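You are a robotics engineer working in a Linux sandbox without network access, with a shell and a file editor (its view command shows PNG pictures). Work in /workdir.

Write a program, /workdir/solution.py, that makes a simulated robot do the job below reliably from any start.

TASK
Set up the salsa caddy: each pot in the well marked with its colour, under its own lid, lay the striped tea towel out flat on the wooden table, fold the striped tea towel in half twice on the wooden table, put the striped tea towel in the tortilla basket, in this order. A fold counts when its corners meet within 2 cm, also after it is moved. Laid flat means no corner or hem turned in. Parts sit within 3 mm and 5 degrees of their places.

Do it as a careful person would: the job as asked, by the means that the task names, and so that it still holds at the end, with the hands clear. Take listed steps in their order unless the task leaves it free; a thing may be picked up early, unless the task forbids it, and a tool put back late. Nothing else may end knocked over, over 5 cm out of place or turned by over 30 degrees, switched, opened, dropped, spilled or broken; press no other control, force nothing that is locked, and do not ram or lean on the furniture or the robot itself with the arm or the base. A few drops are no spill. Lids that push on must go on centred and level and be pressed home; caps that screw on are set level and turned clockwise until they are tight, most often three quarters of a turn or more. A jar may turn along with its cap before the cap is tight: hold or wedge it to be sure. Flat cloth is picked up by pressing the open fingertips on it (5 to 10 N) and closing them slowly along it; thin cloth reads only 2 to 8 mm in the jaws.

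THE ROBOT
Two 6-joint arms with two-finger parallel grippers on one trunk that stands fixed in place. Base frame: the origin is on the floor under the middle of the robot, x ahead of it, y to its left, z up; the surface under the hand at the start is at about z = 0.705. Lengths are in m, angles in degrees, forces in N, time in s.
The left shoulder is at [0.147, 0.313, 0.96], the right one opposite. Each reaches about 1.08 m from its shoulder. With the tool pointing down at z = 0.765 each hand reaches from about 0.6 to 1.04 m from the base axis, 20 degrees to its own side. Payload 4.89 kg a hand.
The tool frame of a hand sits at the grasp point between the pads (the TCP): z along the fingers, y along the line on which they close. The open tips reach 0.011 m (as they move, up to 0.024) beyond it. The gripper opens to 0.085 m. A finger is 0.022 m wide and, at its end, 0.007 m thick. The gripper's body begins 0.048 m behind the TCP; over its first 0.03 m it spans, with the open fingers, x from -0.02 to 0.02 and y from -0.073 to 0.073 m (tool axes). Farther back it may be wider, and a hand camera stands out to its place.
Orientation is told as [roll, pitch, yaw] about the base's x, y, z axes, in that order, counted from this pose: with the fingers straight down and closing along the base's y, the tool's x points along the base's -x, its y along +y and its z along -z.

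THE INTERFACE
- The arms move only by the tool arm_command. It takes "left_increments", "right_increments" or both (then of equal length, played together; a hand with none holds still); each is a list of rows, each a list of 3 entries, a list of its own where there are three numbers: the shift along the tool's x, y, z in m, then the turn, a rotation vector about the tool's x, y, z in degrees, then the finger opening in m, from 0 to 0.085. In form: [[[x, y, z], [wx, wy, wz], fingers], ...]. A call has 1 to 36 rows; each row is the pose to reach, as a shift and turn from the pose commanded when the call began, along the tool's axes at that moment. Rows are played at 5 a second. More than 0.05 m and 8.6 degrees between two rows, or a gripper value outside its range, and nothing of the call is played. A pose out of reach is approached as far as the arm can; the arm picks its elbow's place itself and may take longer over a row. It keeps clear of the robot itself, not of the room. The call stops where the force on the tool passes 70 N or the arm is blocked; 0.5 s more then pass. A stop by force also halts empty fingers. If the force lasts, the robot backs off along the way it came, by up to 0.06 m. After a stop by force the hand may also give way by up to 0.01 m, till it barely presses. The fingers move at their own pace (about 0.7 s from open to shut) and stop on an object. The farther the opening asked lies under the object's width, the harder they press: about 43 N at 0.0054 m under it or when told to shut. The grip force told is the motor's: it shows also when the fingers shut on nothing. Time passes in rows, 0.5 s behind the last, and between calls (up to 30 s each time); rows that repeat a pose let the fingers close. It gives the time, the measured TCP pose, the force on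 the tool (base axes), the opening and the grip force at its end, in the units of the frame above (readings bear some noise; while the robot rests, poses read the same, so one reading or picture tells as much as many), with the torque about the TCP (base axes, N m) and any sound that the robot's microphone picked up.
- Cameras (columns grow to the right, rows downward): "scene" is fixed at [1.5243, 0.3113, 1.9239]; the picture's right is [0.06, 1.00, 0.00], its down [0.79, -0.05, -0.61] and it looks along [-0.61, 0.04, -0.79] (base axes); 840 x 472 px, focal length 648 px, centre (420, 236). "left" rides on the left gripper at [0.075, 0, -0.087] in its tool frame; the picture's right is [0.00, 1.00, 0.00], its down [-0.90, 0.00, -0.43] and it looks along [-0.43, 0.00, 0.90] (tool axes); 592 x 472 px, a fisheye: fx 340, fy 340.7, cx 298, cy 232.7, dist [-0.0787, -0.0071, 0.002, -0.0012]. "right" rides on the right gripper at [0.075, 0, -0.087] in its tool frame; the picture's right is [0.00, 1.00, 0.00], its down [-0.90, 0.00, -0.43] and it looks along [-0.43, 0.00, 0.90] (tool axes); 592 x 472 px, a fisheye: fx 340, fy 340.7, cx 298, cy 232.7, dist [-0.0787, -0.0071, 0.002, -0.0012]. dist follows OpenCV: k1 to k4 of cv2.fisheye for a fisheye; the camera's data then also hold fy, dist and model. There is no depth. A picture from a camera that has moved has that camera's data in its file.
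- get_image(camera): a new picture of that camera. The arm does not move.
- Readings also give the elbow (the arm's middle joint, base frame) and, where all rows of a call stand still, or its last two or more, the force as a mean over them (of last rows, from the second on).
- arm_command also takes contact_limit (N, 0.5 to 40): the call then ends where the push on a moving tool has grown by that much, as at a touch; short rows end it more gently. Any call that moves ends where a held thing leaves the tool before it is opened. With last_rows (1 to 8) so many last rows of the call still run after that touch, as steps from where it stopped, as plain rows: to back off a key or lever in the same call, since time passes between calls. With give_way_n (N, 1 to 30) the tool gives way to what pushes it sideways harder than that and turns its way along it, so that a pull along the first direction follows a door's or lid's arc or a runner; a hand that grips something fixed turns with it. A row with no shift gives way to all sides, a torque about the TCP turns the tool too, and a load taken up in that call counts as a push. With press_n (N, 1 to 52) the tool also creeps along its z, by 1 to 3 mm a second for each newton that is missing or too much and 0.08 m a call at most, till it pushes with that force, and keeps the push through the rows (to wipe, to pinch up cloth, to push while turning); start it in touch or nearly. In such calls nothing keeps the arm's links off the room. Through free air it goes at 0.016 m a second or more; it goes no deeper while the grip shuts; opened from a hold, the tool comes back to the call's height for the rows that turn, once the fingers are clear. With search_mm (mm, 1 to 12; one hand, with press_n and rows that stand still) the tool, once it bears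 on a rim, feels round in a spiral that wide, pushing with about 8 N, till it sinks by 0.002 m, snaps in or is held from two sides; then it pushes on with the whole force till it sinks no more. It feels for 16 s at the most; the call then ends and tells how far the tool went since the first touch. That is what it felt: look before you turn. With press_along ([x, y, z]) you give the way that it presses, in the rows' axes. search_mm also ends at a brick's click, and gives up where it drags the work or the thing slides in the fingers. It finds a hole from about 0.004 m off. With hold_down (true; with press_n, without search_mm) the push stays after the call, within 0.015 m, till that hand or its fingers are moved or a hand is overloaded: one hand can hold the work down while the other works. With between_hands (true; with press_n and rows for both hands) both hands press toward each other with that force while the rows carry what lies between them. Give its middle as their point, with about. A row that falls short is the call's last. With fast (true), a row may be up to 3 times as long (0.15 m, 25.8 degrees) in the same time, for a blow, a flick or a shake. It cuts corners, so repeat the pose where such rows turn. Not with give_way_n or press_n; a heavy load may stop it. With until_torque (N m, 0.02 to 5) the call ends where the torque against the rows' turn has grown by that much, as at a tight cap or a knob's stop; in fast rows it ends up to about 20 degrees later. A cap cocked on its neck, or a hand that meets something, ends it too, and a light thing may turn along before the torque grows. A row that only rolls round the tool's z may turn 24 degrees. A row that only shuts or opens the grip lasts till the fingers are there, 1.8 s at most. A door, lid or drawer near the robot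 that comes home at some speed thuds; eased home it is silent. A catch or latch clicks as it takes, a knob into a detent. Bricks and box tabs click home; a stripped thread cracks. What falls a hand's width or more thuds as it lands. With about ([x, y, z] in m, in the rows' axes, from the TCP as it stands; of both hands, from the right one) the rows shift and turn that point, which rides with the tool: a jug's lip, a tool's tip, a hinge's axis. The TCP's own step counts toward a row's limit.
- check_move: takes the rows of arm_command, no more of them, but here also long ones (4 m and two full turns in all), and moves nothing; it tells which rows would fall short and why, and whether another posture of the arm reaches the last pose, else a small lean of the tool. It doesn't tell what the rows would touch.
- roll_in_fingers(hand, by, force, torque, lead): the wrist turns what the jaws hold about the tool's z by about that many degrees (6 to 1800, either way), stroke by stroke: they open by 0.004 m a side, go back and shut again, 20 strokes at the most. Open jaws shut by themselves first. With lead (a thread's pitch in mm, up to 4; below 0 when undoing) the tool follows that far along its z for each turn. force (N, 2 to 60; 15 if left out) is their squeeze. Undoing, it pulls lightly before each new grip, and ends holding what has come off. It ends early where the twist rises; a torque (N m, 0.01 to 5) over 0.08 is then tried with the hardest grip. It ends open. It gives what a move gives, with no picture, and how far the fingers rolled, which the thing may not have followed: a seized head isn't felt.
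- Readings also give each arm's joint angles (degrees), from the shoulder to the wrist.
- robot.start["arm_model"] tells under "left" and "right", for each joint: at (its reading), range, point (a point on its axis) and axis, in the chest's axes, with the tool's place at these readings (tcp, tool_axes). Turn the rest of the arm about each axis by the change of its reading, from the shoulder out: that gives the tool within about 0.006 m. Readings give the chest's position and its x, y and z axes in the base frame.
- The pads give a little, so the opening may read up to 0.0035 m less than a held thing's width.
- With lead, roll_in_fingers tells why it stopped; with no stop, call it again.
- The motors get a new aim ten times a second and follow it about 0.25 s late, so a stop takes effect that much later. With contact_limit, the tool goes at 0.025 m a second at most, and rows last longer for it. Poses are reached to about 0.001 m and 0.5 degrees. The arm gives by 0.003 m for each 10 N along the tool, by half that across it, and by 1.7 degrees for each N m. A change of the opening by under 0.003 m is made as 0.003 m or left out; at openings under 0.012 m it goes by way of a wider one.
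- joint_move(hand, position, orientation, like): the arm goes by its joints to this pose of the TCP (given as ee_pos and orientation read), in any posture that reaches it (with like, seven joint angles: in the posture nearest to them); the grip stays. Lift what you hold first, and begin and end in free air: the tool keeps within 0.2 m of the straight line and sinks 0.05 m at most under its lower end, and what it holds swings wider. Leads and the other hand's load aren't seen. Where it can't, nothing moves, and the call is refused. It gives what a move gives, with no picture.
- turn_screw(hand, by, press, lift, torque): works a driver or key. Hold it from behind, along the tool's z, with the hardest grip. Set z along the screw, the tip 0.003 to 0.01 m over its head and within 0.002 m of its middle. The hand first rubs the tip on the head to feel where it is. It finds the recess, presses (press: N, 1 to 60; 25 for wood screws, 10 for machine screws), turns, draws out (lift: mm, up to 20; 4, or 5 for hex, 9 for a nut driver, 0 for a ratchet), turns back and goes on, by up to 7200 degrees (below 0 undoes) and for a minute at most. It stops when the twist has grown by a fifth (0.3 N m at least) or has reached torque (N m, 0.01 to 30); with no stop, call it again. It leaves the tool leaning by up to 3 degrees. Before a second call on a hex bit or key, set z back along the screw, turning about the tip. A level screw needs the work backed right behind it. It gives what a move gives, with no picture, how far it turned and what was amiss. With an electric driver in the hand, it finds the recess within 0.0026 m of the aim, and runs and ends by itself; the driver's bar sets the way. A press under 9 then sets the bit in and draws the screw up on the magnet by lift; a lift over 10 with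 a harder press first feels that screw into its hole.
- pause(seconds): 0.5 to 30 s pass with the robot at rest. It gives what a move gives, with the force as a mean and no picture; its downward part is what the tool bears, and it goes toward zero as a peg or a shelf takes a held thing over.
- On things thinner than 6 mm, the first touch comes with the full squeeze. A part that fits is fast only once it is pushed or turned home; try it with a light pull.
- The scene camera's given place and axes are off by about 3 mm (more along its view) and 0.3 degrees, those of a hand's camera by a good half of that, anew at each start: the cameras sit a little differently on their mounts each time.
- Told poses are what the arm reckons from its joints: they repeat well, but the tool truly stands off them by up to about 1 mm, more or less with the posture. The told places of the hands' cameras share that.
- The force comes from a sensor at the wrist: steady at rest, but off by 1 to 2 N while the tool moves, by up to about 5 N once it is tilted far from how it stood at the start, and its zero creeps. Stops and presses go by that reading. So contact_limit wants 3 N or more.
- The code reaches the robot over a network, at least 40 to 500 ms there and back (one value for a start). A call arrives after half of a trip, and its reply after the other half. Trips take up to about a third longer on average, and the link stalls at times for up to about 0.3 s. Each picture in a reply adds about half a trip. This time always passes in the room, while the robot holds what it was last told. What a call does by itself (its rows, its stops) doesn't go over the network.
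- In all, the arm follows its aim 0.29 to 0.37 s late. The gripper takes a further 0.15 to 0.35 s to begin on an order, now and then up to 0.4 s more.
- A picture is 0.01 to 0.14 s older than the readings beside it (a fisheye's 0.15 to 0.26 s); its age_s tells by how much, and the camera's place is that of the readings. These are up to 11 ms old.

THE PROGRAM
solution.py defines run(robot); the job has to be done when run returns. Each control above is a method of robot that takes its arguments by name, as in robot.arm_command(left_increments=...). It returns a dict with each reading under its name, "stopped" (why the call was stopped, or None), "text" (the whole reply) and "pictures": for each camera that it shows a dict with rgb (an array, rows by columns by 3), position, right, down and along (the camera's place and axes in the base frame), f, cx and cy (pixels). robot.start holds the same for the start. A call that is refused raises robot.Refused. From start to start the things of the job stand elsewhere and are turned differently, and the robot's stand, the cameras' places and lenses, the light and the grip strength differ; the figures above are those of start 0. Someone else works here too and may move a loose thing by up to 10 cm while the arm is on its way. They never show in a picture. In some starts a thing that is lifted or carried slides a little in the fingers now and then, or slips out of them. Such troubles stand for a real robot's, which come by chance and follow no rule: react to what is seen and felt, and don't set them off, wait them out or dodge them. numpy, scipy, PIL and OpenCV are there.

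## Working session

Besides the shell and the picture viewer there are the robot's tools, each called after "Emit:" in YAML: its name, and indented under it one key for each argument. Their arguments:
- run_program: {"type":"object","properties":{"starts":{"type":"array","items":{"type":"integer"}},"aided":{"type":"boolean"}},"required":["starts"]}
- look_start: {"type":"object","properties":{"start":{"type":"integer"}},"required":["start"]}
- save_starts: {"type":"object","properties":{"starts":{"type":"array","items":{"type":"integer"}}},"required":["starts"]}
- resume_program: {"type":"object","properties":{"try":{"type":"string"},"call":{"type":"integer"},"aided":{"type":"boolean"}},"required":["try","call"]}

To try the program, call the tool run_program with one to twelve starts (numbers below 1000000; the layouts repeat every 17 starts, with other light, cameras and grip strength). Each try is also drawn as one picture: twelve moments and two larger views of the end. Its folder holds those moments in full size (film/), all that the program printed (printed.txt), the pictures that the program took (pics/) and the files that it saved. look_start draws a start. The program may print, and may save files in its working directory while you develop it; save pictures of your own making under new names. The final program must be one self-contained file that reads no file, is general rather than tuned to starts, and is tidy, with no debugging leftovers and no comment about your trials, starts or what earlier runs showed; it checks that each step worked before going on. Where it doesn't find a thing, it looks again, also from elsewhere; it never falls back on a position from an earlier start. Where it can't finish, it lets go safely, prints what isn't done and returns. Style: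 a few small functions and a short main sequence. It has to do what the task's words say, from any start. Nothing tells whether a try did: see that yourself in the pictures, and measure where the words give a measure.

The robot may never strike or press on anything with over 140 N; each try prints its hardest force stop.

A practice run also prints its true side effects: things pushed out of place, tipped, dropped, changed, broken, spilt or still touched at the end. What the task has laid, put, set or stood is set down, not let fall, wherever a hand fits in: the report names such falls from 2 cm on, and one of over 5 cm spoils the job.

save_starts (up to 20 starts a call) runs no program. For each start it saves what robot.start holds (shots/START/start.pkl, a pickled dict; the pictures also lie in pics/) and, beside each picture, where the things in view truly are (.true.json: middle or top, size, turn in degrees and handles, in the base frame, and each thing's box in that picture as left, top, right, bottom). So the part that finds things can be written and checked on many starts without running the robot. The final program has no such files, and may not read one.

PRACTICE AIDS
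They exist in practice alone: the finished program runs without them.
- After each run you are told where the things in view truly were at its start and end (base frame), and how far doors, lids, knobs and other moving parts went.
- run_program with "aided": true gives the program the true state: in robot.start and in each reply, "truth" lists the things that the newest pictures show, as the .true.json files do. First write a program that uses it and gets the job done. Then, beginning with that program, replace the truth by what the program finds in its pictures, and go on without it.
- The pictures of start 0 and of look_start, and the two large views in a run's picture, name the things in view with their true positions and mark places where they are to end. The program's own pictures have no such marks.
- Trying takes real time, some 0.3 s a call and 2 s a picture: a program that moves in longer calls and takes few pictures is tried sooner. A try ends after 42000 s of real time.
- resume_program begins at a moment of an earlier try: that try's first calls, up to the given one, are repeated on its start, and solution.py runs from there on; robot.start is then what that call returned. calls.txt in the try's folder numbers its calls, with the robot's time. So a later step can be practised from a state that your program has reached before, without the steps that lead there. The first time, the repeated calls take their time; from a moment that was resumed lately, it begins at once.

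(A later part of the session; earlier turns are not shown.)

```bash
cd /workdir && cat src/00*.py src/10*.py src/20*.py
```

```text
"""Set up the salsa caddy, then spread, fold and stow the striped tea towel."""
from collections import Counter, namedtuple
from itertools import permutations, product

import cv2
import numpy as np
from scipy import ndimage
from scipy.optimize import least_squares
from scipy.spatial.transform import Rotation

SIDE = {'left': 1, 'right': -1}
UP = np.array([0.0, 0.0, 1.0])
WOOD = np.array([1.32, 1.0, 0.745])


class GiveUp(Exception):
    """A step cannot be finished."""


# ---------------------------------------------------------------- geometry

def unit(v):
    return np.asarray(v, float) / (np.linalg.norm(v) + 1e-12)


def heading(v):
    return float(np.degrees(np.arctan2(v[1], v[0])))


def ray(angle):
    return np.array([np.cos(np.radians(angle)), np.sin(np.radians(angle))])


def wrap(angle, period=360.0, middle=0.0):
    return (angle - middle + period / 2) % period - period / 2 + middle


def at(xy, z):
    return np.array([xy[0], xy[1], z], float)


def turn(rotation_vector):
    return Rotation.from_rotvec(rotation_vector, degrees=True).as_matrix()


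def lean_between(a, b):
    """The shortest turn from one direction to another, as a rotation vector."""
    return unit(np.cross(a, b)) * np.degrees(np.arctan2(np.linalg.norm(np.cross(a, b)), np.dot(a, b)))


def tool(yaw=0.0, roll=0.0, pitch=0.0):
    """Tool axes for an orientation as the robot tells it."""
    return Rotation.from_euler('xyz', [roll, pitch, yaw], degrees=True).as_matrix() @ np.diag([-1.0, 1.0, -1.0])


def project(picture, points):
    """Pixels (column, row) of points of the base frame."""
    axes = np.array([picture['right'], picture['down'], picture['along']], float)
    local = (np.asarray(points, float) - picture['position']) @ axes.T
    across = np.hypot(local[..., 0], local[..., 1]) + 1e-9
    angle = np.minimum(np.arctan2(across, local[..., 2]), 1.35)
    if picture.get('model') == 'fisheye':
        radius = angle * np.polyval([*picture['dist'][::-1], 1.0], angle ** 2)
    else:
        radius = np.tan(angle)
    return np.stack([picture['cx'] + picture['f'] * radius * local[..., 0] / across,
                     picture['cy'] + picture.get('fy', picture['f']) * radius * local[..., 1] / across], -1)


def onto_level(picture, points, z):
    """Where the lines of sight through some points meet the level z."""
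    eye = np.array(picture['position'], float)
    return eye[:2] + (points[..., :2] - eye[:2]) * ((z - eye[2]) / (points[..., 2:] - eye[2]))


def unhidden(picture, pixels):
    """Which pixels show the room rather than the camera's rim or the open fingers."""
    u, v = pixels[..., 0], pixels[..., 1]
    rows, columns = picture['rgb'].shape[:2]
    inside = (u > 1) & (v > 1) & (u < columns - 2) & (v < rows - 2)
    if picture.get('model') != 'fisheye':
        return inside
    u, v = np.abs(u - picture['cx']), v - picture['cy']
    return inside & (np.hypot(u, v) < 292) & ((v < 34) | ((u < 88) & (v < 170)) | (v < 34 + 0.9 * (u - 160)) & (v < 95))


def colour_gains(picture):
    """The gains for red, green and blue that give the wood in a picture its usual hue."""
    r, g, b = picture['rgb'].reshape(-1, 3).T + 1.0
    wood = (r > np.maximum(110, 1.25 * b)) & (g < 250)
    if np.sum(wood & (r < 250)) < 2000:
        return np.ones(3)
    return WOOD / [np.median((r / g)[wood & (r < 250)]), 1, np.median((b / g)[wood])]


def balanced(picture, gains):
    """The picture without its colour cast; overexposed red is restored from green and blue as it would be on wood."""
    r, g, b = np.moveaxis(picture['rgb'] * gains, -1, 0)
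    restored = np.minimum(g + np.clip(1.25 * (g - b), 0, 0.32 * g), 255)
    return dict(picture, rgb=np.float32(np.dstack([np.maximum(r, restored * (picture['rgb'][..., 0] > 250)), g, b]).clip(0, 255)))


def sample(picture, points):
    """Colours that a picture shows at a sheet of points, and where it shows any."""
    pixels = project(picture, points).astype(np.float32)
    colours = cv2.remap(picture['rgb'], pixels[..., 0], pixels[..., 1], cv2.INTER_LINEAR)
    return colours.astype(np.float32) + 1, unhidden(picture, pixels)


class Grid:
    """A level raster: rows run along x, columns along y."""

    def __init__(self, x, y, cell):
        self.cell, self.origin = cell, np.array([x[0], y[0]])
        self.xy = np.stack(np.meshgrid(np.arange(*x, cell), np.arange(*y, cell), indexing='ij'), -1)

    @classmethod
    def around(cls, xy, half, cell):
        return cls((xy[0] - half, xy[0] + half), (xy[1] - half, xy[1] + half), cell)

    def points(self, z):
        return np.dstack([self.xy, np.full(self.xy.shape[:2], z)])

    def read(self, image, xy):
        index = (np.asarray(xy) - self.origin) / self.cell
        return ndimage.map_coordinates(image.astype(np.float32), np.moveaxis(np.atleast_2d(index), -1, 0), order=1)

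    def blur(self, image, sigma):
        return ndimage.gaussian_filter(image.astype(np.float32), sigma / self.cell)

    def depth(self, mask):
        """The distance to the mask's border, negative outside it."""
        inside, outside = (cv2.distanceTransform(np.pad(m, 1, constant_values=edge).astype(np.uint8), cv2.DIST_L2, 5)
                           for m, edge in ((mask, False), (~mask, True)))
        return (np.where(inside > 0, inside - 0.5, 0.5 - outside))[1:-1, 1:-1] * self.cell

    def border(self, mask):
        """Points along the mask's outer borders."""
        contours, _ = cv2.findContours(mask.astype(np.uint8), cv2.RETR_EXTERNAL, cv2.CHAIN_APPROX_NONE)
        return self.origin + np.vstack([c[:, 0, ::-1] for c in contours] + [np.zeros((0, 2))]) * self.cell

    def morph(self, mask, operation, diameter):
        size = int(round(diameter / self.cell)) | 1
        kernel = cv2.getStructuringElement(cv2.MORPH_ELLIPSE, (size, size))
        padded = np.pad(mask.astype(np.uint8), size)
        return cv2.morphologyEx(padded, operation, kernel)[size:-size, size:-size] > 0


def parts(mask):
    labels, count = ndimage.label(mask)
    return [labels == k for k in range(1, count + 1)]


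def biggest(mask, weight=None):
    """The connected part of a mask that has the most weight."""
    labels, count = ndimage.label(mask)
    if not count:
        return mask
    return labels == 1 + np.argmax(ndimage.sum(mask if weight is None else weight, labels, range(1, count + 1)))


# ---------------------------------------------------------------- the arms

OPEN = 0.085
To = namedtuple('To', 'position yaw opening lean', defaults=(None, None, None, None))
To.__doc__ = """A waypoint. What is None stays as it is; without a lean the hand leans just enough to reach."""


def lean_to_reach(hand, position):
    """The least outward lean (a rotation vector) that brings a position within the arm's reach."""
    outward = position[:2] - (0.06, 0.42 * SIDE[hand])
    radius = np.sqrt(max(outward @ outward - 0.134 ** 2, 0))
    for angle in range(0, 61):
        cos, sin = ray(angle)
        if np.hypot(radius - 0.242 * sin - 0.1 * cos, position[2] + 0.242 * cos - 0.1 * sin - 0.96) < 0.8:
            break
    return angle * at(ray(heading(outward) - 90), 0)


class Arms:
    """Plays waypoints on one arm or both and keeps the latest readings."""

    def __init__(self, robot):
        self.robot, self.now = robot, dict(robot.start)
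        self.aim = {hand: self.measured(hand, min(self.opening(hand), OPEN)) for hand in SIDE}
        self.gains = {hand: colour_gains(robot.start['pictures'][hand]) for hand in SIDE}

    def position(self, hand):
        return np.array(self.now[hand + '_ee_pos'], float)

    def force(self, hand):
        return np.array(self.now[hand + '_ft_force'], float)

    def moment(self, hand):
        return np.array(self.now[hand + '_moment'], float)

    def opening(self, hand):
        return self.now[hand + '_opening']

    def axes(self, hand):
        roll, pitch, yaw = self.now[hand + '_orientation']
        return tool(yaw, roll, pitch)

    def measured(self, hand, opening):
        """The pose that the arm must be aiming at, from where it stands and how hard it pushes."""
        axes = self.axes(hand)
        lean = lean_between(-UP, axes[:, 2])
        push = max(0.0, -self.force(hand) @ axes[:, 2])
        position = self.position(hand) + axes[:, 2] * 0.0003 * push * (push > 2.5)
        return To(position, heading(turn(-lean) @ -axes[:, 0]), opening, lean)

    def rows(self, ways, step):
        """The same number of poses for each hand, so that the hands pass their waypoints together."""
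        rows, last = {hand: [] for hand in ways}, {hand: self.aim[hand] for hand in ways}
        for index in range(max(map(len, ways.values()))):
            goals, count = {}, 1
            for hand, way in ways.items():
                goal, old = way[index] if index < len(way) else To(), last[hand]
                if goal.position is not None and goal.lean is None:
                    goal = goal._replace(lean=lean_to_reach(hand, np.asarray(goal.position)))
                goals[hand] = goal = To(*(o if g is None else np.asarray(g, float) for o, g in zip(old, goal)))
                angle = np.hypot(goal.yaw - old.yaw, np.linalg.norm(goal.lean - old.lean))
                count = max(count, int(np.ceil(max(np.linalg.norm(goal.position - old.position) / step, angle / 8))))
            for hand, goal in goals.items():
                rows[hand] += [To(*(o + (g - o) * k / count for o, g in zip(last[hand], goal)))
                               for k in range(1, count + 1)]
            last = goals
        return rows

    def increments(self, hand, poses):
        start = self.aim[hand]
        back = (turn(start.lean) @ tool(start.yaw)).T
        return [[(back @ (pose.position - start.position)).tolist(),
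                 Rotation.from_matrix(back @ turn(pose.lean) @ tool(pose.yaw)).as_rotvec(degrees=True).tolist(),
                 float(np.clip(pose.opening, 0, OPEN))] for pose in poses]

    def move(self, ways, step=0.045, **options):
        """Play {hand: waypoints}; tells why the move stopped early, if it did."""
        rows = self.rows(ways, step)
        for first in range(0, max(map(len, rows.values())), 36):
            part = {hand: poses[first:first + 36] for hand, poses in rows.items()}
            reply = self.robot.arm_command(**{hand + '_increments': self.increments(hand, poses)
                                              for hand, poses in part.items()}, **options)
            self.now.update(reply)
            stopped = reply['stopped']
            for hand, poses in part.items():
                found = self.measured(hand, poses[-1].opening)
                astray = np.linalg.norm(found.position - poses[-1].position)
                self.aim[hand] = found if astray > 0.0025 or reply['stopped'] or 'press_n' in options else poses[-1]
                if astray > 0.02 and not options:
                    stopped = stopped or 'fell short'
            if stopped:
                return stopped
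        return None

    def toward(self, hand, position):
        """The waypoint that shifts the hand without turning it."""
        return To(position, lean=self.aim[hand].lean)

    def above(self, hand, rise):
        return self.toward(hand, self.aim[hand].position + rise * UP)

    def picture(self, hand):
        return balanced(self.robot.get_image(camera=hand)['pictures'][hand], self.gains[hand])cat: 'src/00*.py': No such file or directory
```

```bash
cd /workdir && cat src/30*.py src/40*.py
```

```text
# ---------------------------------------------------------------- seeing the caddy, pots and lids

TABLE = 0.705
COLOURS = ('red', 'yellow', 'green')
CADDY_TOP, WELL_SPACING, LABEL_TO_WELL = TABLE + 0.024, 0.07, 0.0425
SEAT = {'pot': TABLE + 0.036, 'lid': TABLE + 0.068}                # height of the middle when in place
OUTER = {'pot': ((-0.024, 0.0265), (0.024, 0.027)),                 # rings: (height above the middle, radius)
         'seated pot': ((-0.012, 0.0267), (0.024, 0.027)),
         'lid': ((-0.0145, 0.0228), (-0.0078, 0.027), (-0.0068, 0.027), (0.0145, 0.0075)),
         'seated lid': ((-0.044, 0.0267), (-0.0068, 0.027), (0.0145, 0.0075))}
INNER = {'pot': ((0.024, 0.0235),), 'seated pot': ((0.024, 0.0235),), 'well': ((0.0, 0.0272),)}
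AROUND = ray(np.arange(0, 360, 6)).T
Ware = namedtuple('Ware', 'kind colour middle axis')
Caddy = namedtuple('Caddy', 'wells across')


def tint(rgb, colour):
    """How strongly pixels show a colour; about 0 for wood and white, 0.3 and more for the glazes."""
    r, g, b = np.moveaxis(ndimage.gaussian_filter(rgb, (0.7, 0.7, 0)), -1, 0)
    strength = {'red': r - g - 1.5 * np.abs(g - b), 'green': 1.3 * np.minimum(g - r, g - b),
                'yellow': g - b - np.maximum(0.8 * (r - g), 3 * (g - r))}[colour]
    return np.clip(strength / (np.maximum(r, g) + 12), 0, 0.4)


def label_score(strength):
    """Where a raster of 2 mm cells shows a label: coloured at both ends, plain for some way before it."""
    patch = cv2.blur(strength, (5, 7))
    before = np.maximum(np.roll(cv2.blur(strength, (25, 5)), 7, 0), 1.5 * np.roll(cv2.blur(strength, (25, 15)), 20, 0))
    ends = patch - np.maximum(before, 0.7 * np.roll(patch, -7, 0))
    return (np.roll(ends, 10, 1) + np.roll(ends, -10, 1)) / 2 - np.abs(np.roll(ends, 10, 1) - np.roll(ends, -10, 1)) / 4


def find_caddy(picture, near, half):
    """The middle of each colour's well and the direction from its label to it, from the row of labels."""
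    grid, best = Grid.around((0, 0), half, 0.002), (0.135, None)
    for angle in range(-36, 37, 4):
        xy = near + grid.xy @ np.array([ray(angle), ray(angle + 90)])
        rgb, seen = sample(picture, np.dstack([xy, np.full(xy.shape[:2], CADDY_TOP)]))
        bars = [label_score(tint(rgb, colour) * seen) * np.roll(seen, 10, 0) for colour in COLOURS]
        for places in permutations((-1, 0, 1)):
            score = np.cbrt(np.prod([np.roll(bar, -35 * place, 1).clip(0) for bar, place in zip(bars, places)], 0))
            if score.max() > best[0]:
                middle = xy[np.unravel_index(score.argmax(), score.shape)] + LABEL_TO_WELL * ray(angle)
                wells = middle + WELL_SPACING * np.outer(places, ray(angle + 90))
                best = score.max(), Caddy(dict(zip(COLOURS, wells)), ray(angle))
    return best[1]


def contour(picture, ware, rings):
    """For each direction, the farthest point that some of a thing's rings cover on the table's level."""
    circle = np.c_[AROUND, np.zeros(len(AROUND))] @ turn(lean_between(UP, ware.axis)).T
    points = onto_level(picture, np.vstack([ware.middle + height * ware.axis + radius * circle for height, radius in rings]), TABLE)
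    return points[np.argmax(points @ AROUND.T, 0)]


def find_edges(picture, points, reach, colour=None):
    """Along each direction from a contour, where a colour (or else the dark) ends, and whether it does."""
    step = 0.5 * np.linalg.norm(at(points.mean(0), TABLE) - picture['position']) / picture['f']
    offsets = step * np.arange(-int(reach / step) - 6, int(reach / step) + 7)
    xy = points[:, None] + offsets[:, None] * AROUND[:, None]
    rgb = sample(picture, np.dstack([xy, np.full(xy.shape[:2], TABLE)]))[0]
    if colour:
        strength = tint(rgb, colour)
        strength = np.clip((strength - np.median(strength[:, -1]) - 0.02) / 0.1, 0, 1)
        score = np.linalg.norm(rgb[:, 3:-7] - rgb[:, 7:-3], axis=-1) * (strength[:, :-10] - strength[:, 10:])
    else:
        score = 100 * np.log(rgb[:, 7:-3].sum(-1) / rgb[:, 3:-7].sum(-1))
    return xy[np.arange(len(xy)), 5 + score.argmax(1)], score.max(1) > 8


def fit(ware, picture, shift=(0.01, 0.01, 0.005), tilt=20.0, reaches=(0.014, 0.009, 0.005, 0.0025)):
    """The pose that suits a picture best, and the share of its contours that the picture confirms."""
    basis = turn(lean_between(UP, ware.axis))
    shapes = [(rings, colour) for rings, colour in ((OUTER.get(ware.kind), ware.colour), (INNER.get(ware.kind), None)) if rings]

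    def posed(x):
        return ware._replace(middle=ware.middle + x[:3] * shift, axis=basis @ turn([x[3] * tilt, x[4] * tilt, 0]) @ UP)

    def misses(x):
        return np.concatenate([np.sum((xy - contour(picture, posed(x), rings)) * AROUND, 1)[found]
                               for (rings, _), (xy, found) in zip(shapes, edges)])

    x = np.zeros(5)
    for reach in reaches:
        edges = [find_edges(picture, contour(picture, posed(x), rings), reach, colour) for rings, colour in shapes]
        x = least_squares(lambda y: np.r_[np.arctan(misses(y - 1) * 3 / reach), y - 1], x + 1, max_nfev=15, xtol=1e-3).x - 1
    return posed(x), np.sum(np.abs(misses(x)) < 0.0012) / len(AROUND) / len(shapes)


def hollow(brightness):
    dark, bright = np.percentile(brightness, (5, 85))
    return dark < 0.65 * bright


def fit_resting(ware, picture):
    """Like fit, but a thing counts as upright unless a tilt suits the picture clearly better."""
    upright, tilted = fit(ware, picture, tilt=0), fit(ware, picture)
    return tilted if tilted[1] > upright[1] + 0.04 else upright


def find_ware(picture, near, half, kind, colour, caddy):
    """The pot or lid of a colour about a place, or None."""
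    grid, z = Grid.around(near, half, 0.002), TABLE + {'pot': 0.031, 'lid': 0.022}[kind]
    rgb, seen = sample(picture, grid.points(z))
    strength = tint(rgb, colour) * seen
    label = grid.xy - onto_level(picture, at(caddy.wells[colour] - LABEL_TO_WELL * caddy.across, CADDY_TOP), z)
    strength[(np.abs(label @ caddy.across) < 0.012) & (np.linalg.norm(label, axis=-1) < 0.03)] = 0
    score = grid.blur(strength, 0.013) - grid.blur(np.minimum(strength, 0.2), 0.05)
    found = [(None, 0.5)]
    for _ in range(3):
        if score.max() < 0.1:
            break
        distance = np.linalg.norm(grid.xy - grid.xy[np.unravel_index(score.argmax(), score.shape)], axis=-1)
        body = biggest((distance < 0.055) & (strength > 0.6 * np.percentile(strength[distance < 0.02], 70)), distance < 0.02)
        if hollow(rgb.max(-1)[body]) == (kind == 'pot'):
            middle = at(grid.xy[body].mean(0), z)
            raised = at(onto_level(picture, middle, SEAT[kind]), SEAT[kind])
            on_caddy = min(np.linalg.norm(raised[:2] - well) for well in caddy.wells.values()) < 0.025
            found.append(fit_resting(Ware(kind, colour, raised if on_caddy else middle, UP), picture))
        score[(distance < 0.04) | body] = 0
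    return max(found, key=lambda pair: pair[1])[0]


def shown_in_place(picture, caddy, kind, colour):
    """Whether a picture shows the open pot, or the pot under its lid, in the well of its colour."""
    seat = at(caddy.wells[colour], SEAT[kind])
    ware, share = fit(Ware('seated ' + kind, colour, seat, UP), picture, (0.004, 0.004, 0.004), 0, (0.009, 0.005, 0.003))
    top = at(ware.middle, SEAT['lid'] - 0.008) + np.arange(0.01, 0.026, 0.001)[:, None, None] * np.c_[AROUND, 0 * AROUND[:, 0]]
    print('   shown', kind, colour, r3(ware.middle - seat), r3(share, 2), hollow(sample(picture, top)[0].max(-1)))
    return (share > 0.42 and np.linalg.norm(ware.middle[:2] - seat[:2]) < 0.006
            and hollow(sample(picture, top)[0].max(-1)) == (kind == 'pot'))


# ---------------------------------------------------------------- setting up the caddy

Grip = namedtuple('Grip', 'height before shut width carry foot')
GRIPS = {'pot': Grip(height=0.021, before=OPEN, shut=0.048, width=0.0535, carry=TABLE + 0.125, foot=0.012),
         'lid': Grip(height=0.026, before=0.05, shut=0.008, width=0.016, carry=TABLE + 0.135, foot=0.0065)}
SPOTS = ((0, 0), (0.12, 0), (0, -0.2), (0, 0.2), (-0.12, 0), (0.25, -0.15), (0.25, 0.15))


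class Salsa:
    """The left hand puts the pots into their wells and the lids onto their pots."""

    def __init__(self, arms):
        self.arms, self.caddy, self.seated, self.origin = arms, None, set(), None

    def move(self, *way, **options):
        return self.arms.move({'left': way}, **options)

    def look(self, xy, z=TABLE + 0.345):
        self.move(To(at(xy + (0.095, 0), z), 0))
        return self.arms.picture('left')

    def survey(self):
        """Find the caddy afresh; gives the picture."""
        near = np.mean(list(self.caddy.wells.values()), 0) if self.caddy else np.array([0.48, 0.58])
        for spot in SPOTS:
            picture = self.look(near + spot)
            self.caddy = find_caddy(picture, near + spot, 0.26)
            if self.caddy:
                middle = np.mean(list(self.caddy.wells.values()), 0)
                return picture if np.linalg.norm(middle - near - spot) < 0.04 else self.survey()
        raise GiveUp('the salsa caddy is not to be seen')

    def search(self, picture, kind, colour, attempt):
        """Find a loose pot or lid, and the yaw that keeps the fingers farthest from the other things."""
        near = np.mean(list(self.caddy.wells.values()), 0)
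        for spot in np.roll(SPOTS, -(attempt // 2), 0):
            picture = self.look(near + spot) if any(spot) else picture
            ware = find_ware(picture, near + spot + (0.1, 0), 0.3, kind, colour, self.caddy)
            if ware:
                others = [find_ware(picture, ware.middle, 0.14, 'pot', other, self.caddy) for other in COLOURS
                          if (kind, colour) != ('pot', other)]
                return ware, free_yaw(ware, [other.middle[:2] for other in others if other])
        raise GiveUp(f'the {colour} {kind} is not to be seen')

    def look_closely(self, ware, yaw):
        """The thing as it stands now; where it glares, it is looked at from another side."""
        for side in (yaw, yaw - np.copysign(90, yaw)):
            self.move(To(at(ware.middle, ware.middle[2] + 0.125), side, OPEN))
            found = find_ware(self.arms.picture('left'), ware.middle, 0.07, ware.kind, ware.colour, self.caddy)
            if found:
                return found
        return None

    def pick(self, ware, yaw):
        """Look closely, take the thing along its axis and lift it; tells whether it is held."""
        grip = GRIPS[ware.kind]
        ware = self.look_closely(ware, yaw)
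        if not ware:
            return False
        self.origin = grasp = ware.middle + grip.height * ware.axis
        self.move(To(grasp + 0.045 * ware.axis, yaw, grip.before, lean_between(UP, ware.axis)))
        if not self.move(self.arms.toward('left', grasp), step=0.005, contact_limit=6):
            self.move(To(opening=grip.shut))
        if abs(self.arms.opening('left') - grip.width) > 0.004 or self.arms.aim['left'].opening > grip.width:
            self.withdraw(grip.before)
            return False
        return not self.move(self.arms.above('left', 0.02), To(at(grasp, grip.carry)), step=0.03)

    def withdraw(self, opening):
        self.move(To(opening=opening))
        self.move(self.arms.above('left', 0.07), To(opening=OPEN))

    def aim(self, kind, colour):
        """See the held thing and its place in one picture; gives the waypoint that would seat it."""
        arms, grip = self.arms, GRIPS[kind]
        yaw = heading(self.caddy.across) + np.copysign(90, arms.aim['left'].yaw)
        well = self.caddy.wells[colour]
        if self.move(To(at(well + 0.075 * ray(yaw), grip.carry), yaw), step=0.03):
            return None
        picture, tcp = arms.picture('left'), arms.position('left')
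        held, _ = fit(Ware(kind, colour, tcp - grip.height * UP, UP), picture, (0.004, 0.004, 0.005), 8, (0.02, 0.012, 0.007, 0.004))
        place = Ware('well', None, at(well, CADDY_TOP), UP) if kind == 'pot' else Ware('seated pot', colour, at(well, SEAT['pot']), UP)
        seen, share = fit(place, picture, (0.005, 0.005, 0.005), 0, (0.012, 0.008, 0.005, 0.003))
        print('   aim', r3(held.middle - tcp, 4), r3(held.axis), r3(seen.middle - place.middle, 4), r3(share, 2))
        if share < 0.65:
            return None
        lean = lean_between(held.axis, UP) * (held.axis[2] < np.cos(np.radians(2)))
        return To(at(well, SEAT[kind]) + seen.middle - place.middle - turn(lean) @ (held.middle - tcp), yaw, None, lean)

    def insert(self, goal, kind):
        """Lower the held thing and press it home; where it lands on the rim, step away from the point that bears."""
        arms, foot, seat = self.arms, GRIPS[kind].foot, goal.position
        self.move(goal._replace(position=at(seat, arms.position('left')[2])), goal._replace(position=seat + (foot + 0.005) * UP), step=0.025)
        for _ in range(8):
            self.move(arms.toward('left', seat - 0.005 * UP), step=0.002, contact_limit=4)
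            touch, force, moment = arms.position('left'), arms.force('left'), arms.moment('left')
            self.move(arms.above('left', -0.003), To())
            push, torque = arms.force('left') - force, arms.moment('left') - moment
            print('   insert', r3(touch - goal.position, 4), r3(push, 1), r3(torque))
            if not self.holds(kind):
                return False
            if touch[2] - seat[2] < foot / 2 - 0.0002 and push[2] > 2:
                return True
            if push[2] > 2:
                seat = at(touch - 0.0008 * unit(np.cross(UP, torque) - 0.045 * push * (1, 1, 0)), seat[2])
                self.move(arms.above('left', 0.006), arms.toward('left', at(seat, touch[2] + 0.002)), step=0.006)
        self.move(To(at(seat, GRIPS[kind].carry)))
        return False

    def holds(self, kind):
        return abs(self.arms.opening('left') - GRIPS[kind].width) < 0.004

    def place(self, kind, colour):
        """Seat the held thing, or else set it back where it stood."""
        for attempt in range(4):
            if attempt:
                self.survey()
            goal = self.aim(kind, colour)
            if goal and self.holds(kind) and self.insert(goal, kind):
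                self.seated.add((kind, colour))
                break
            if not self.holds(kind):
                break
        else:
            self.move(To(at(self.origin, GRIPS[kind].carry)))
            self.move(To(self.origin - 0.012 * UP), step=0.005, contact_limit=4)
        self.withdraw(GRIPS[kind].width + 0.016)

    def set_up(self):
        attempts = Counter()
        while True:
            picture = self.survey()
            for colour in COLOURS:
                kind = 'lid' if ('lid', colour) in self.seated else 'pot'
                if (kind, colour) in self.seated and not shown_in_place(picture, self.caddy, kind, colour):
                    self.seated.discard((kind, colour))
            missing = [thing for thing in product(SEAT, COLOURS) if thing not in self.seated]
            print('MISSING', missing)
            if not missing:
                return
            kind, colour = missing[0]
            if attempts[kind, colour] == 7:
                raise GiveUp(f'the {colour} {kind} does not go into its place')
            if self.pick(*self.search(picture, kind, colour, attempts[kind, colour])):
                self.place(kind, colour)
            attempts[kind, colour] += 1


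def free_yaw(ware, obstacles):
    """The yaw at which the open fingers keep clear of obstacles and close along the thing's tilt, if any."""
    def merit(yaw):
        fingers = ware.middle[:2] + np.outer((0.048, -0.048), ray(yaw + 90))
        room = min([0.06] + [np.linalg.norm(fingers - xy, axis=1).min() for xy in obstacles])
        return room + 0.03 * abs(ware.axis[:2] @ ray(yaw + 90)) - 0.00001 * abs(yaw)
    return max(range(-90, 91, 15), key=merit)
```

```bash
cd /workdir && cat src/50*.py
```

```text
# ---------------------------------------------------------------- seeing the towel and its surroundings

LONG, WIDE = 0.434, 0.303
BASKET, BASKET_RIM = np.array([0.214, 0.278]), TABLE + 0.036
Box = namedtuple('Box', 'middle angle size')       # a level rectangle; size is along the angle and across it
Tip = namedtuple('Tip', 'point inward along across flaw bulk')
Tip.__doc__ = """A tip of the outline with its ways into the cloth. The flaw is under 1 for a flat corner of the towel;
the bulk is the share of its surroundings that the cloth covers."""
Hem = namedtuple('Hem', 'right left side')         # side is 1 if the cloth lies toward the robot


def warmth(rgb):
    """About 0 for white, 0.5 to 1 for wood, more for the stripes."""
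    return ndimage.gaussian_filter(np.log(rgb[..., 0] / rgb[..., 2]), 0.6)


def corners_of(box):
    return box.middle + (np.array([(-1, -1), (1, -1), (1, 1), (-1, 1)]) * box.size / 2) @ [ray(box.angle), ray(box.angle + 90)]


def find_table_edge(picture):
    """The x at which the bright, warm table top begins."""
    x, y, _ = picture['position']
    grid = Grid((x - 0.135, x + 0.05), (y - 0.2, y + 0.2), 0.001)
    rgb, seen = sample(picture, grid.points(TABLE))
    wood = warmth(rgb) + np.log(rgb[..., 0])
    steps = np.median((wood[6:] - wood[:-6]) * seen[:-6], 1)
    return grid.xy[3 + steps.argmax(), 0, 0] if steps.max() > 0.25 else None


def find_basket(picture, near):
    """The basket's opening, which is yellower than all around it, or None."""
    grid, best = Grid.around((0, 0), 0.3, 0.003), (0.05, None)
    inner, outer = (tuple(np.rint(size[::-1] / grid.cell).astype(int) | 1) for size in (BASKET, BASKET + 0.06))
    for angle in np.arange(-36, 37, 1.5):
        xy = near + grid.xy @ np.array([ray(angle), ray(angle + 90)])
        rgb, seen = sample(picture, np.dstack([xy, np.full(xy.shape[:2], BASKET_RIM)]))
        yellow = np.log(rgb[..., 1] ** 2 / rgb[..., 0] / rgb[..., 2])
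        yellow = np.clip(yellow - np.median(yellow[seen]), -0.05, 0.25) * seen
        score = 2.5 * (cv2.blur(yellow, inner) - cv2.blur(yellow, outer))
        if score.max() > best[0]:
            best = score.max(), Box(xy[np.unravel_index(score.argmax(), score.shape)], angle, BASKET)
    return best[1]


class Cloth:
    """The towel's white bands in one steep picture, with the stripes between them."""

    def __init__(self, picture, grid, z=TABLE + 0.002):
        rgb, seen = sample(picture, grid.points(z))
        self.grid, self.warm = grid, warmth(rgb)
        self.white = self.white_bands(rgb, seen)
        body = ndimage.binary_fill_holes(grid.morph(self.white, cv2.MORPH_CLOSE, 0.022))
        self.mask = body & grid.morph(biggest(grid.morph(body, cv2.MORPH_OPEN, 0.016)), cv2.MORPH_DILATE, 0.014)
        self.points, self.depth = grid.xy[self.mask], grid.depth(self.mask)
        self.area = len(self.points) * grid.cell ** 2
        rows, columns = np.gradient(grid.blur(self.warm, 0.002))
        self.grain = -(rows + 1j * columns) ** 2 * (self.depth > 0.004)      # twice the stripes' direction
        self.lay = np.arctan2(grid.blur(self.grain.imag, 0.01), grid.blur(self.grain.real, 0.01))
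        self.white_depth = grid.depth(self.white & self.mask)

    def white_bands(self, rgb, seen):
        """Grow the surely white up to sharp edges; glare fades softly into the wood and so stays out."""
        grid, blue = self.grid, rgb[..., 2]
        ground = ndimage.grey_closing(self.warm, size=2 * [int(0.07 / grid.cell)])
        sure = seen & (ground - self.warm > 0.5) & (blue > 1.25 * np.median(blue[seen]))
        sure &= biggest(grid.morph(grid.morph(sure, cv2.MORPH_CLOSE, 0.022), cv2.MORPH_OPEN, 0.02))
        if not sure.any():
            return sure
        excess, dim = self.warm - np.median(self.warm[sure]), blue / np.median(blue[sure])
        beside_edge = grid.morph(ndimage.gaussian_gradient_magnitude(self.warm, 1) > 0.07, cv2.MORPH_DILATE, 0.012)
        seeds = np.where(sure & beside_edge & (np.abs(excess) < 0.07), 1, 2 * (~seen | (np.abs(excess - 0.1) > 0.32) | (dim < 0.45)))
        image = np.uint8(np.clip(np.dstack([60 + 200 * excess, 100 * dim, 0 * dim]), 0, 255))
        labels = cv2.watershed(np.pad(image, ((1, 1), (1, 1), (0, 0))), np.pad(seeds.astype(np.int32), 1))[1:-1, 1:-1]
        return (labels == 1) | (labels < 0) & (excess < 0.35)

    def inside(self, xy):
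        return self.grid.read(self.depth, xy)

    def tips(self):
        hull = cv2.approxPolyDP(cv2.convexHull(np.float32(1000 * self.points)), 6, True)[:, 0].astype(float) / 1000
        return [self.tip_at(point) for point in hull]

    def tip_at(self, point):
        """One of the towel's corners has two straight edges that meet squarely, one of them along the stripes."""
        distance = np.linalg.norm(self.grid.xy - point, axis=-1)
        inward, bulk = unit(self.grid.xy[self.mask & (distance < 0.05)].mean(0) - point), self.mask[distance < 0.05].mean()
        grain = self.grain[distance < 0.08].sum()
        rim = self.grid.xy[self.mask & self.white & (self.depth < self.grid.cell) & (distance > 0.02) & (distance < 0.08)]
        edges = [rim[side * (rim - point) @ ray(heading(inward) + 90) > 0] for side in (1, -1)]
        if min(map(len, edges)) < 10:
            return Tip(point, inward, inward, inward, 9.0, bulk)
        ways, normals = np.array([np.linalg.svd(edge - edge.mean(0))[2] for edge in edges]).swapaxes(0, 1)
        apex = np.linalg.lstsq(normals, [edge.mean(0) @ normal for edge, normal in zip(edges, normals)], rcond=None)[0]
        along, across = sorted((way * np.sign(way @ inward) for way in ways), key=lambda way: abs(wrap(2 * heading(way) - np.degrees(np.angle(grain)))))
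        flaw = max(np.linalg.norm(self.points - apex, axis=1).min() / 0.008, abs(along @ across) / 0.25,
                   max(np.std(edge @ normal) for edge, normal in zip(edges, normals)) / 0.0027,
                   abs(wrap(2 * heading(along) - np.degrees(np.angle(grain)))) / 25)
        return Tip(apex if flaw < 2 else point, inward, along, across, flaw, bulk)

    def pinch_spot(self, point, angles, margin):
        """The place nearest to a point where both fingertips rest on cloth, and the line along which they close."""
        spots = Grid.around(point, 0.09, 0.002).xy.reshape(-1, 2)
        best = (np.inf, None, None)
        for angle in angles:
            tips = np.array(list(product((-0.0235, 0, 0.0235), (-0.008, 0.008)))) @ [ray(angle), ray(angle + 90)]
            cost = np.linalg.norm(spots - point, axis=1) + 5 * np.maximum(margin - self.inside(spots[:, None] + tips).min(1), 0)
            best = min(best, (cost.min(), spots[cost.argmin()], angle), key=lambda choice: choice[0])
        return best[1:]

    def stripes(self, xy, reach=0.04):
        """The heading of the stripes about a point."""
        return np.degrees(np.angle(self.grain[np.linalg.norm(self.grid.xy - xy, axis=-1) < reach].sum())) / 2

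    def parallel(self, angle):
        """1 where the stripes run at this heading, -1 where they run across it."""
        return np.cos(self.lay - np.radians(2 * angle))

    def long_bands(self):
        """The middle lines, from right to left, of the white bands that show for nearly the towel's length."""
        across, along = np.moveaxis(Grid((-0.24, 0.24), (-0.3, 0.3), 0.003).xy[..., None], 2, 0)
        runs, bands = [], []
        for angle, bend in product(range(30, 151, 3), (-0.5, 0, 0.5)):
            xy = self.points.mean(0) + along * ray(angle) + (across + bend * along ** 2) * ray(angle + 90)
            inside = self.grid.read(np.minimum(1000 * self.white_depth - 1.5, self.parallel(angle) - 0.3), xy) > 0
            labels, _ = ndimage.label(inside, [[0, 0, 0], [1, 1, 1], [0, 0, 0]])
            runs += [xy[run][0] for run in ndimage.find_objects(labels) if run[1].stop - run[1].start > 112]
        for run in sorted(runs, key=len, reverse=True):
            if all(np.linalg.norm(band - run[len(run) // 2], axis=1).min() > 0.025 for band in bands):
                shifts = np.outer(np.linspace(-0.016, 0.016, 17), ray(heading(run[-1] - run[0]) + 90))
                middle = shifts[self.grid.read(self.white_depth, run[:, None] + shifts).argmax(1)]
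                bands.append(run + ndimage.median_filter(middle, (21, 1)))
        return bands

    def long_hems(self):
        """Where to pinch the long hems that lie on top, the best first: in their outermost white band, near its ends."""
        hems, tips = [], self.tips()
        for band in self.long_bands():
            angle = heading(band[-1] - band[0])
            across, neighbour = ray(angle + 90), (self.parallel(angle) > 0.6) & (self.white_depth > 0.009)
            beside = [self.grid.read(neighbour, band + np.array([0.04, 0.05])[:, None, None] * side * across).max(0).mean() for side in (1, -1)]
            if min(beside) > 0.3 or max(beside) < 0.45:
                continue
            side, spots, merit = np.sign(beside[0] - beside[1]), [], 0.003 * len(band)
            for end, inward in ((band[0], ray(angle)), (band[-1], -ray(angle))):
                spot = end + 0.03 * inward - 0.014 * side * across
                tip = min(tips, key=lambda tip: np.linalg.norm(tip.point - end))
                if np.linalg.norm(tip.point - end) < 0.06:
                    spot += inward * min((tip.point - end) @ inward, 0)
                    merit += 0.03 * (2 - min(tip.flaw, 2))
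                spots.append(self.pinch_spot(spot, [angle], 0.004)[0])
            hems.append((merit, Hem(*spots, side)))
        return [hem for _, hem in sorted(hems, key=lambda pair: -pair[0])]

    def box(self):
        """The least rectangle around the outline, its first size more along x."""
        middle, size, angle = cv2.minAreaRect(np.float32(1000 * self.points))
        return Box(np.array(middle) / 1000, wrap(angle, 90), np.array(size)[::1 if abs(wrap(angle, 180)) < 45 else -1] / 1000)

    def corners(self):
        """The tips nearest to the corners of the box."""
        return [self.tip_at(self.points[np.linalg.norm(self.points - xy, axis=1).argmin()]) for xy in corners_of(self.box())]

    def unevenness(self):
        """Under 1 if the towel lies flat: it has its full size, and no corner or hem is turned in."""
        corners = self.corners()
        a, b, c, d = (corner.point for corner in corners)
        sides = np.linalg.norm([b - a, c - d, d - a, c - b], axis=1)
        return max(*(corner.flaw for corner in corners), *np.abs(sides - (WIDE, WIDE, LONG, LONG)) / 0.016,
                   (1 - self.area / WIDE / LONG) / 0.04)

    def measures(self, size):
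        """Whether the outline is a well filled rectangle of about this size."""
        found = self.box().size if self.area else np.zeros(2)
        return np.abs(found - size - (0, 0.008)).max() < 0.022 and self.area > 0.9 * found.prod()

    def dog_ears(self):
        """The corners of the box that a towel which otherwise lies flat leaves bare."""
        if not self.measures((WIDE, LONG)):
            return []
        return [xy for xy, tip in zip(corners_of(self.box()), self.corners())
                if tip.flaw > 1.15 and 0.007 < np.linalg.norm(self.points - xy, axis=1).min() < 0.04]

    def halving_line(self, angle, inset):
        """Two points, near its ends, of the line that runs at about an angle and halves the cloth."""
        axes = np.array([ray(angle), ray(angle + 90)])
        along, across = axes @ self.points.T
        core = along[np.abs(across - across.mean()) < 0.04]
        return np.array([(end, (np.max(section) + np.min(section)) / 2) for end in (core.min() + inset, core.max() - inset)
                         for section in [across[np.abs(along - end) < 0.022]]]) @ axes

    def toward_orange_hem(self):
        """Of the flat towel's long hems one is orange and so not in the mask; the white bands lie more to that side."""
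        way = ray(self.box().angle)
        return way * np.sign(way @ (self.grid.xy[self.mask & self.white].mean(0) - self.points.mean(0)))
```

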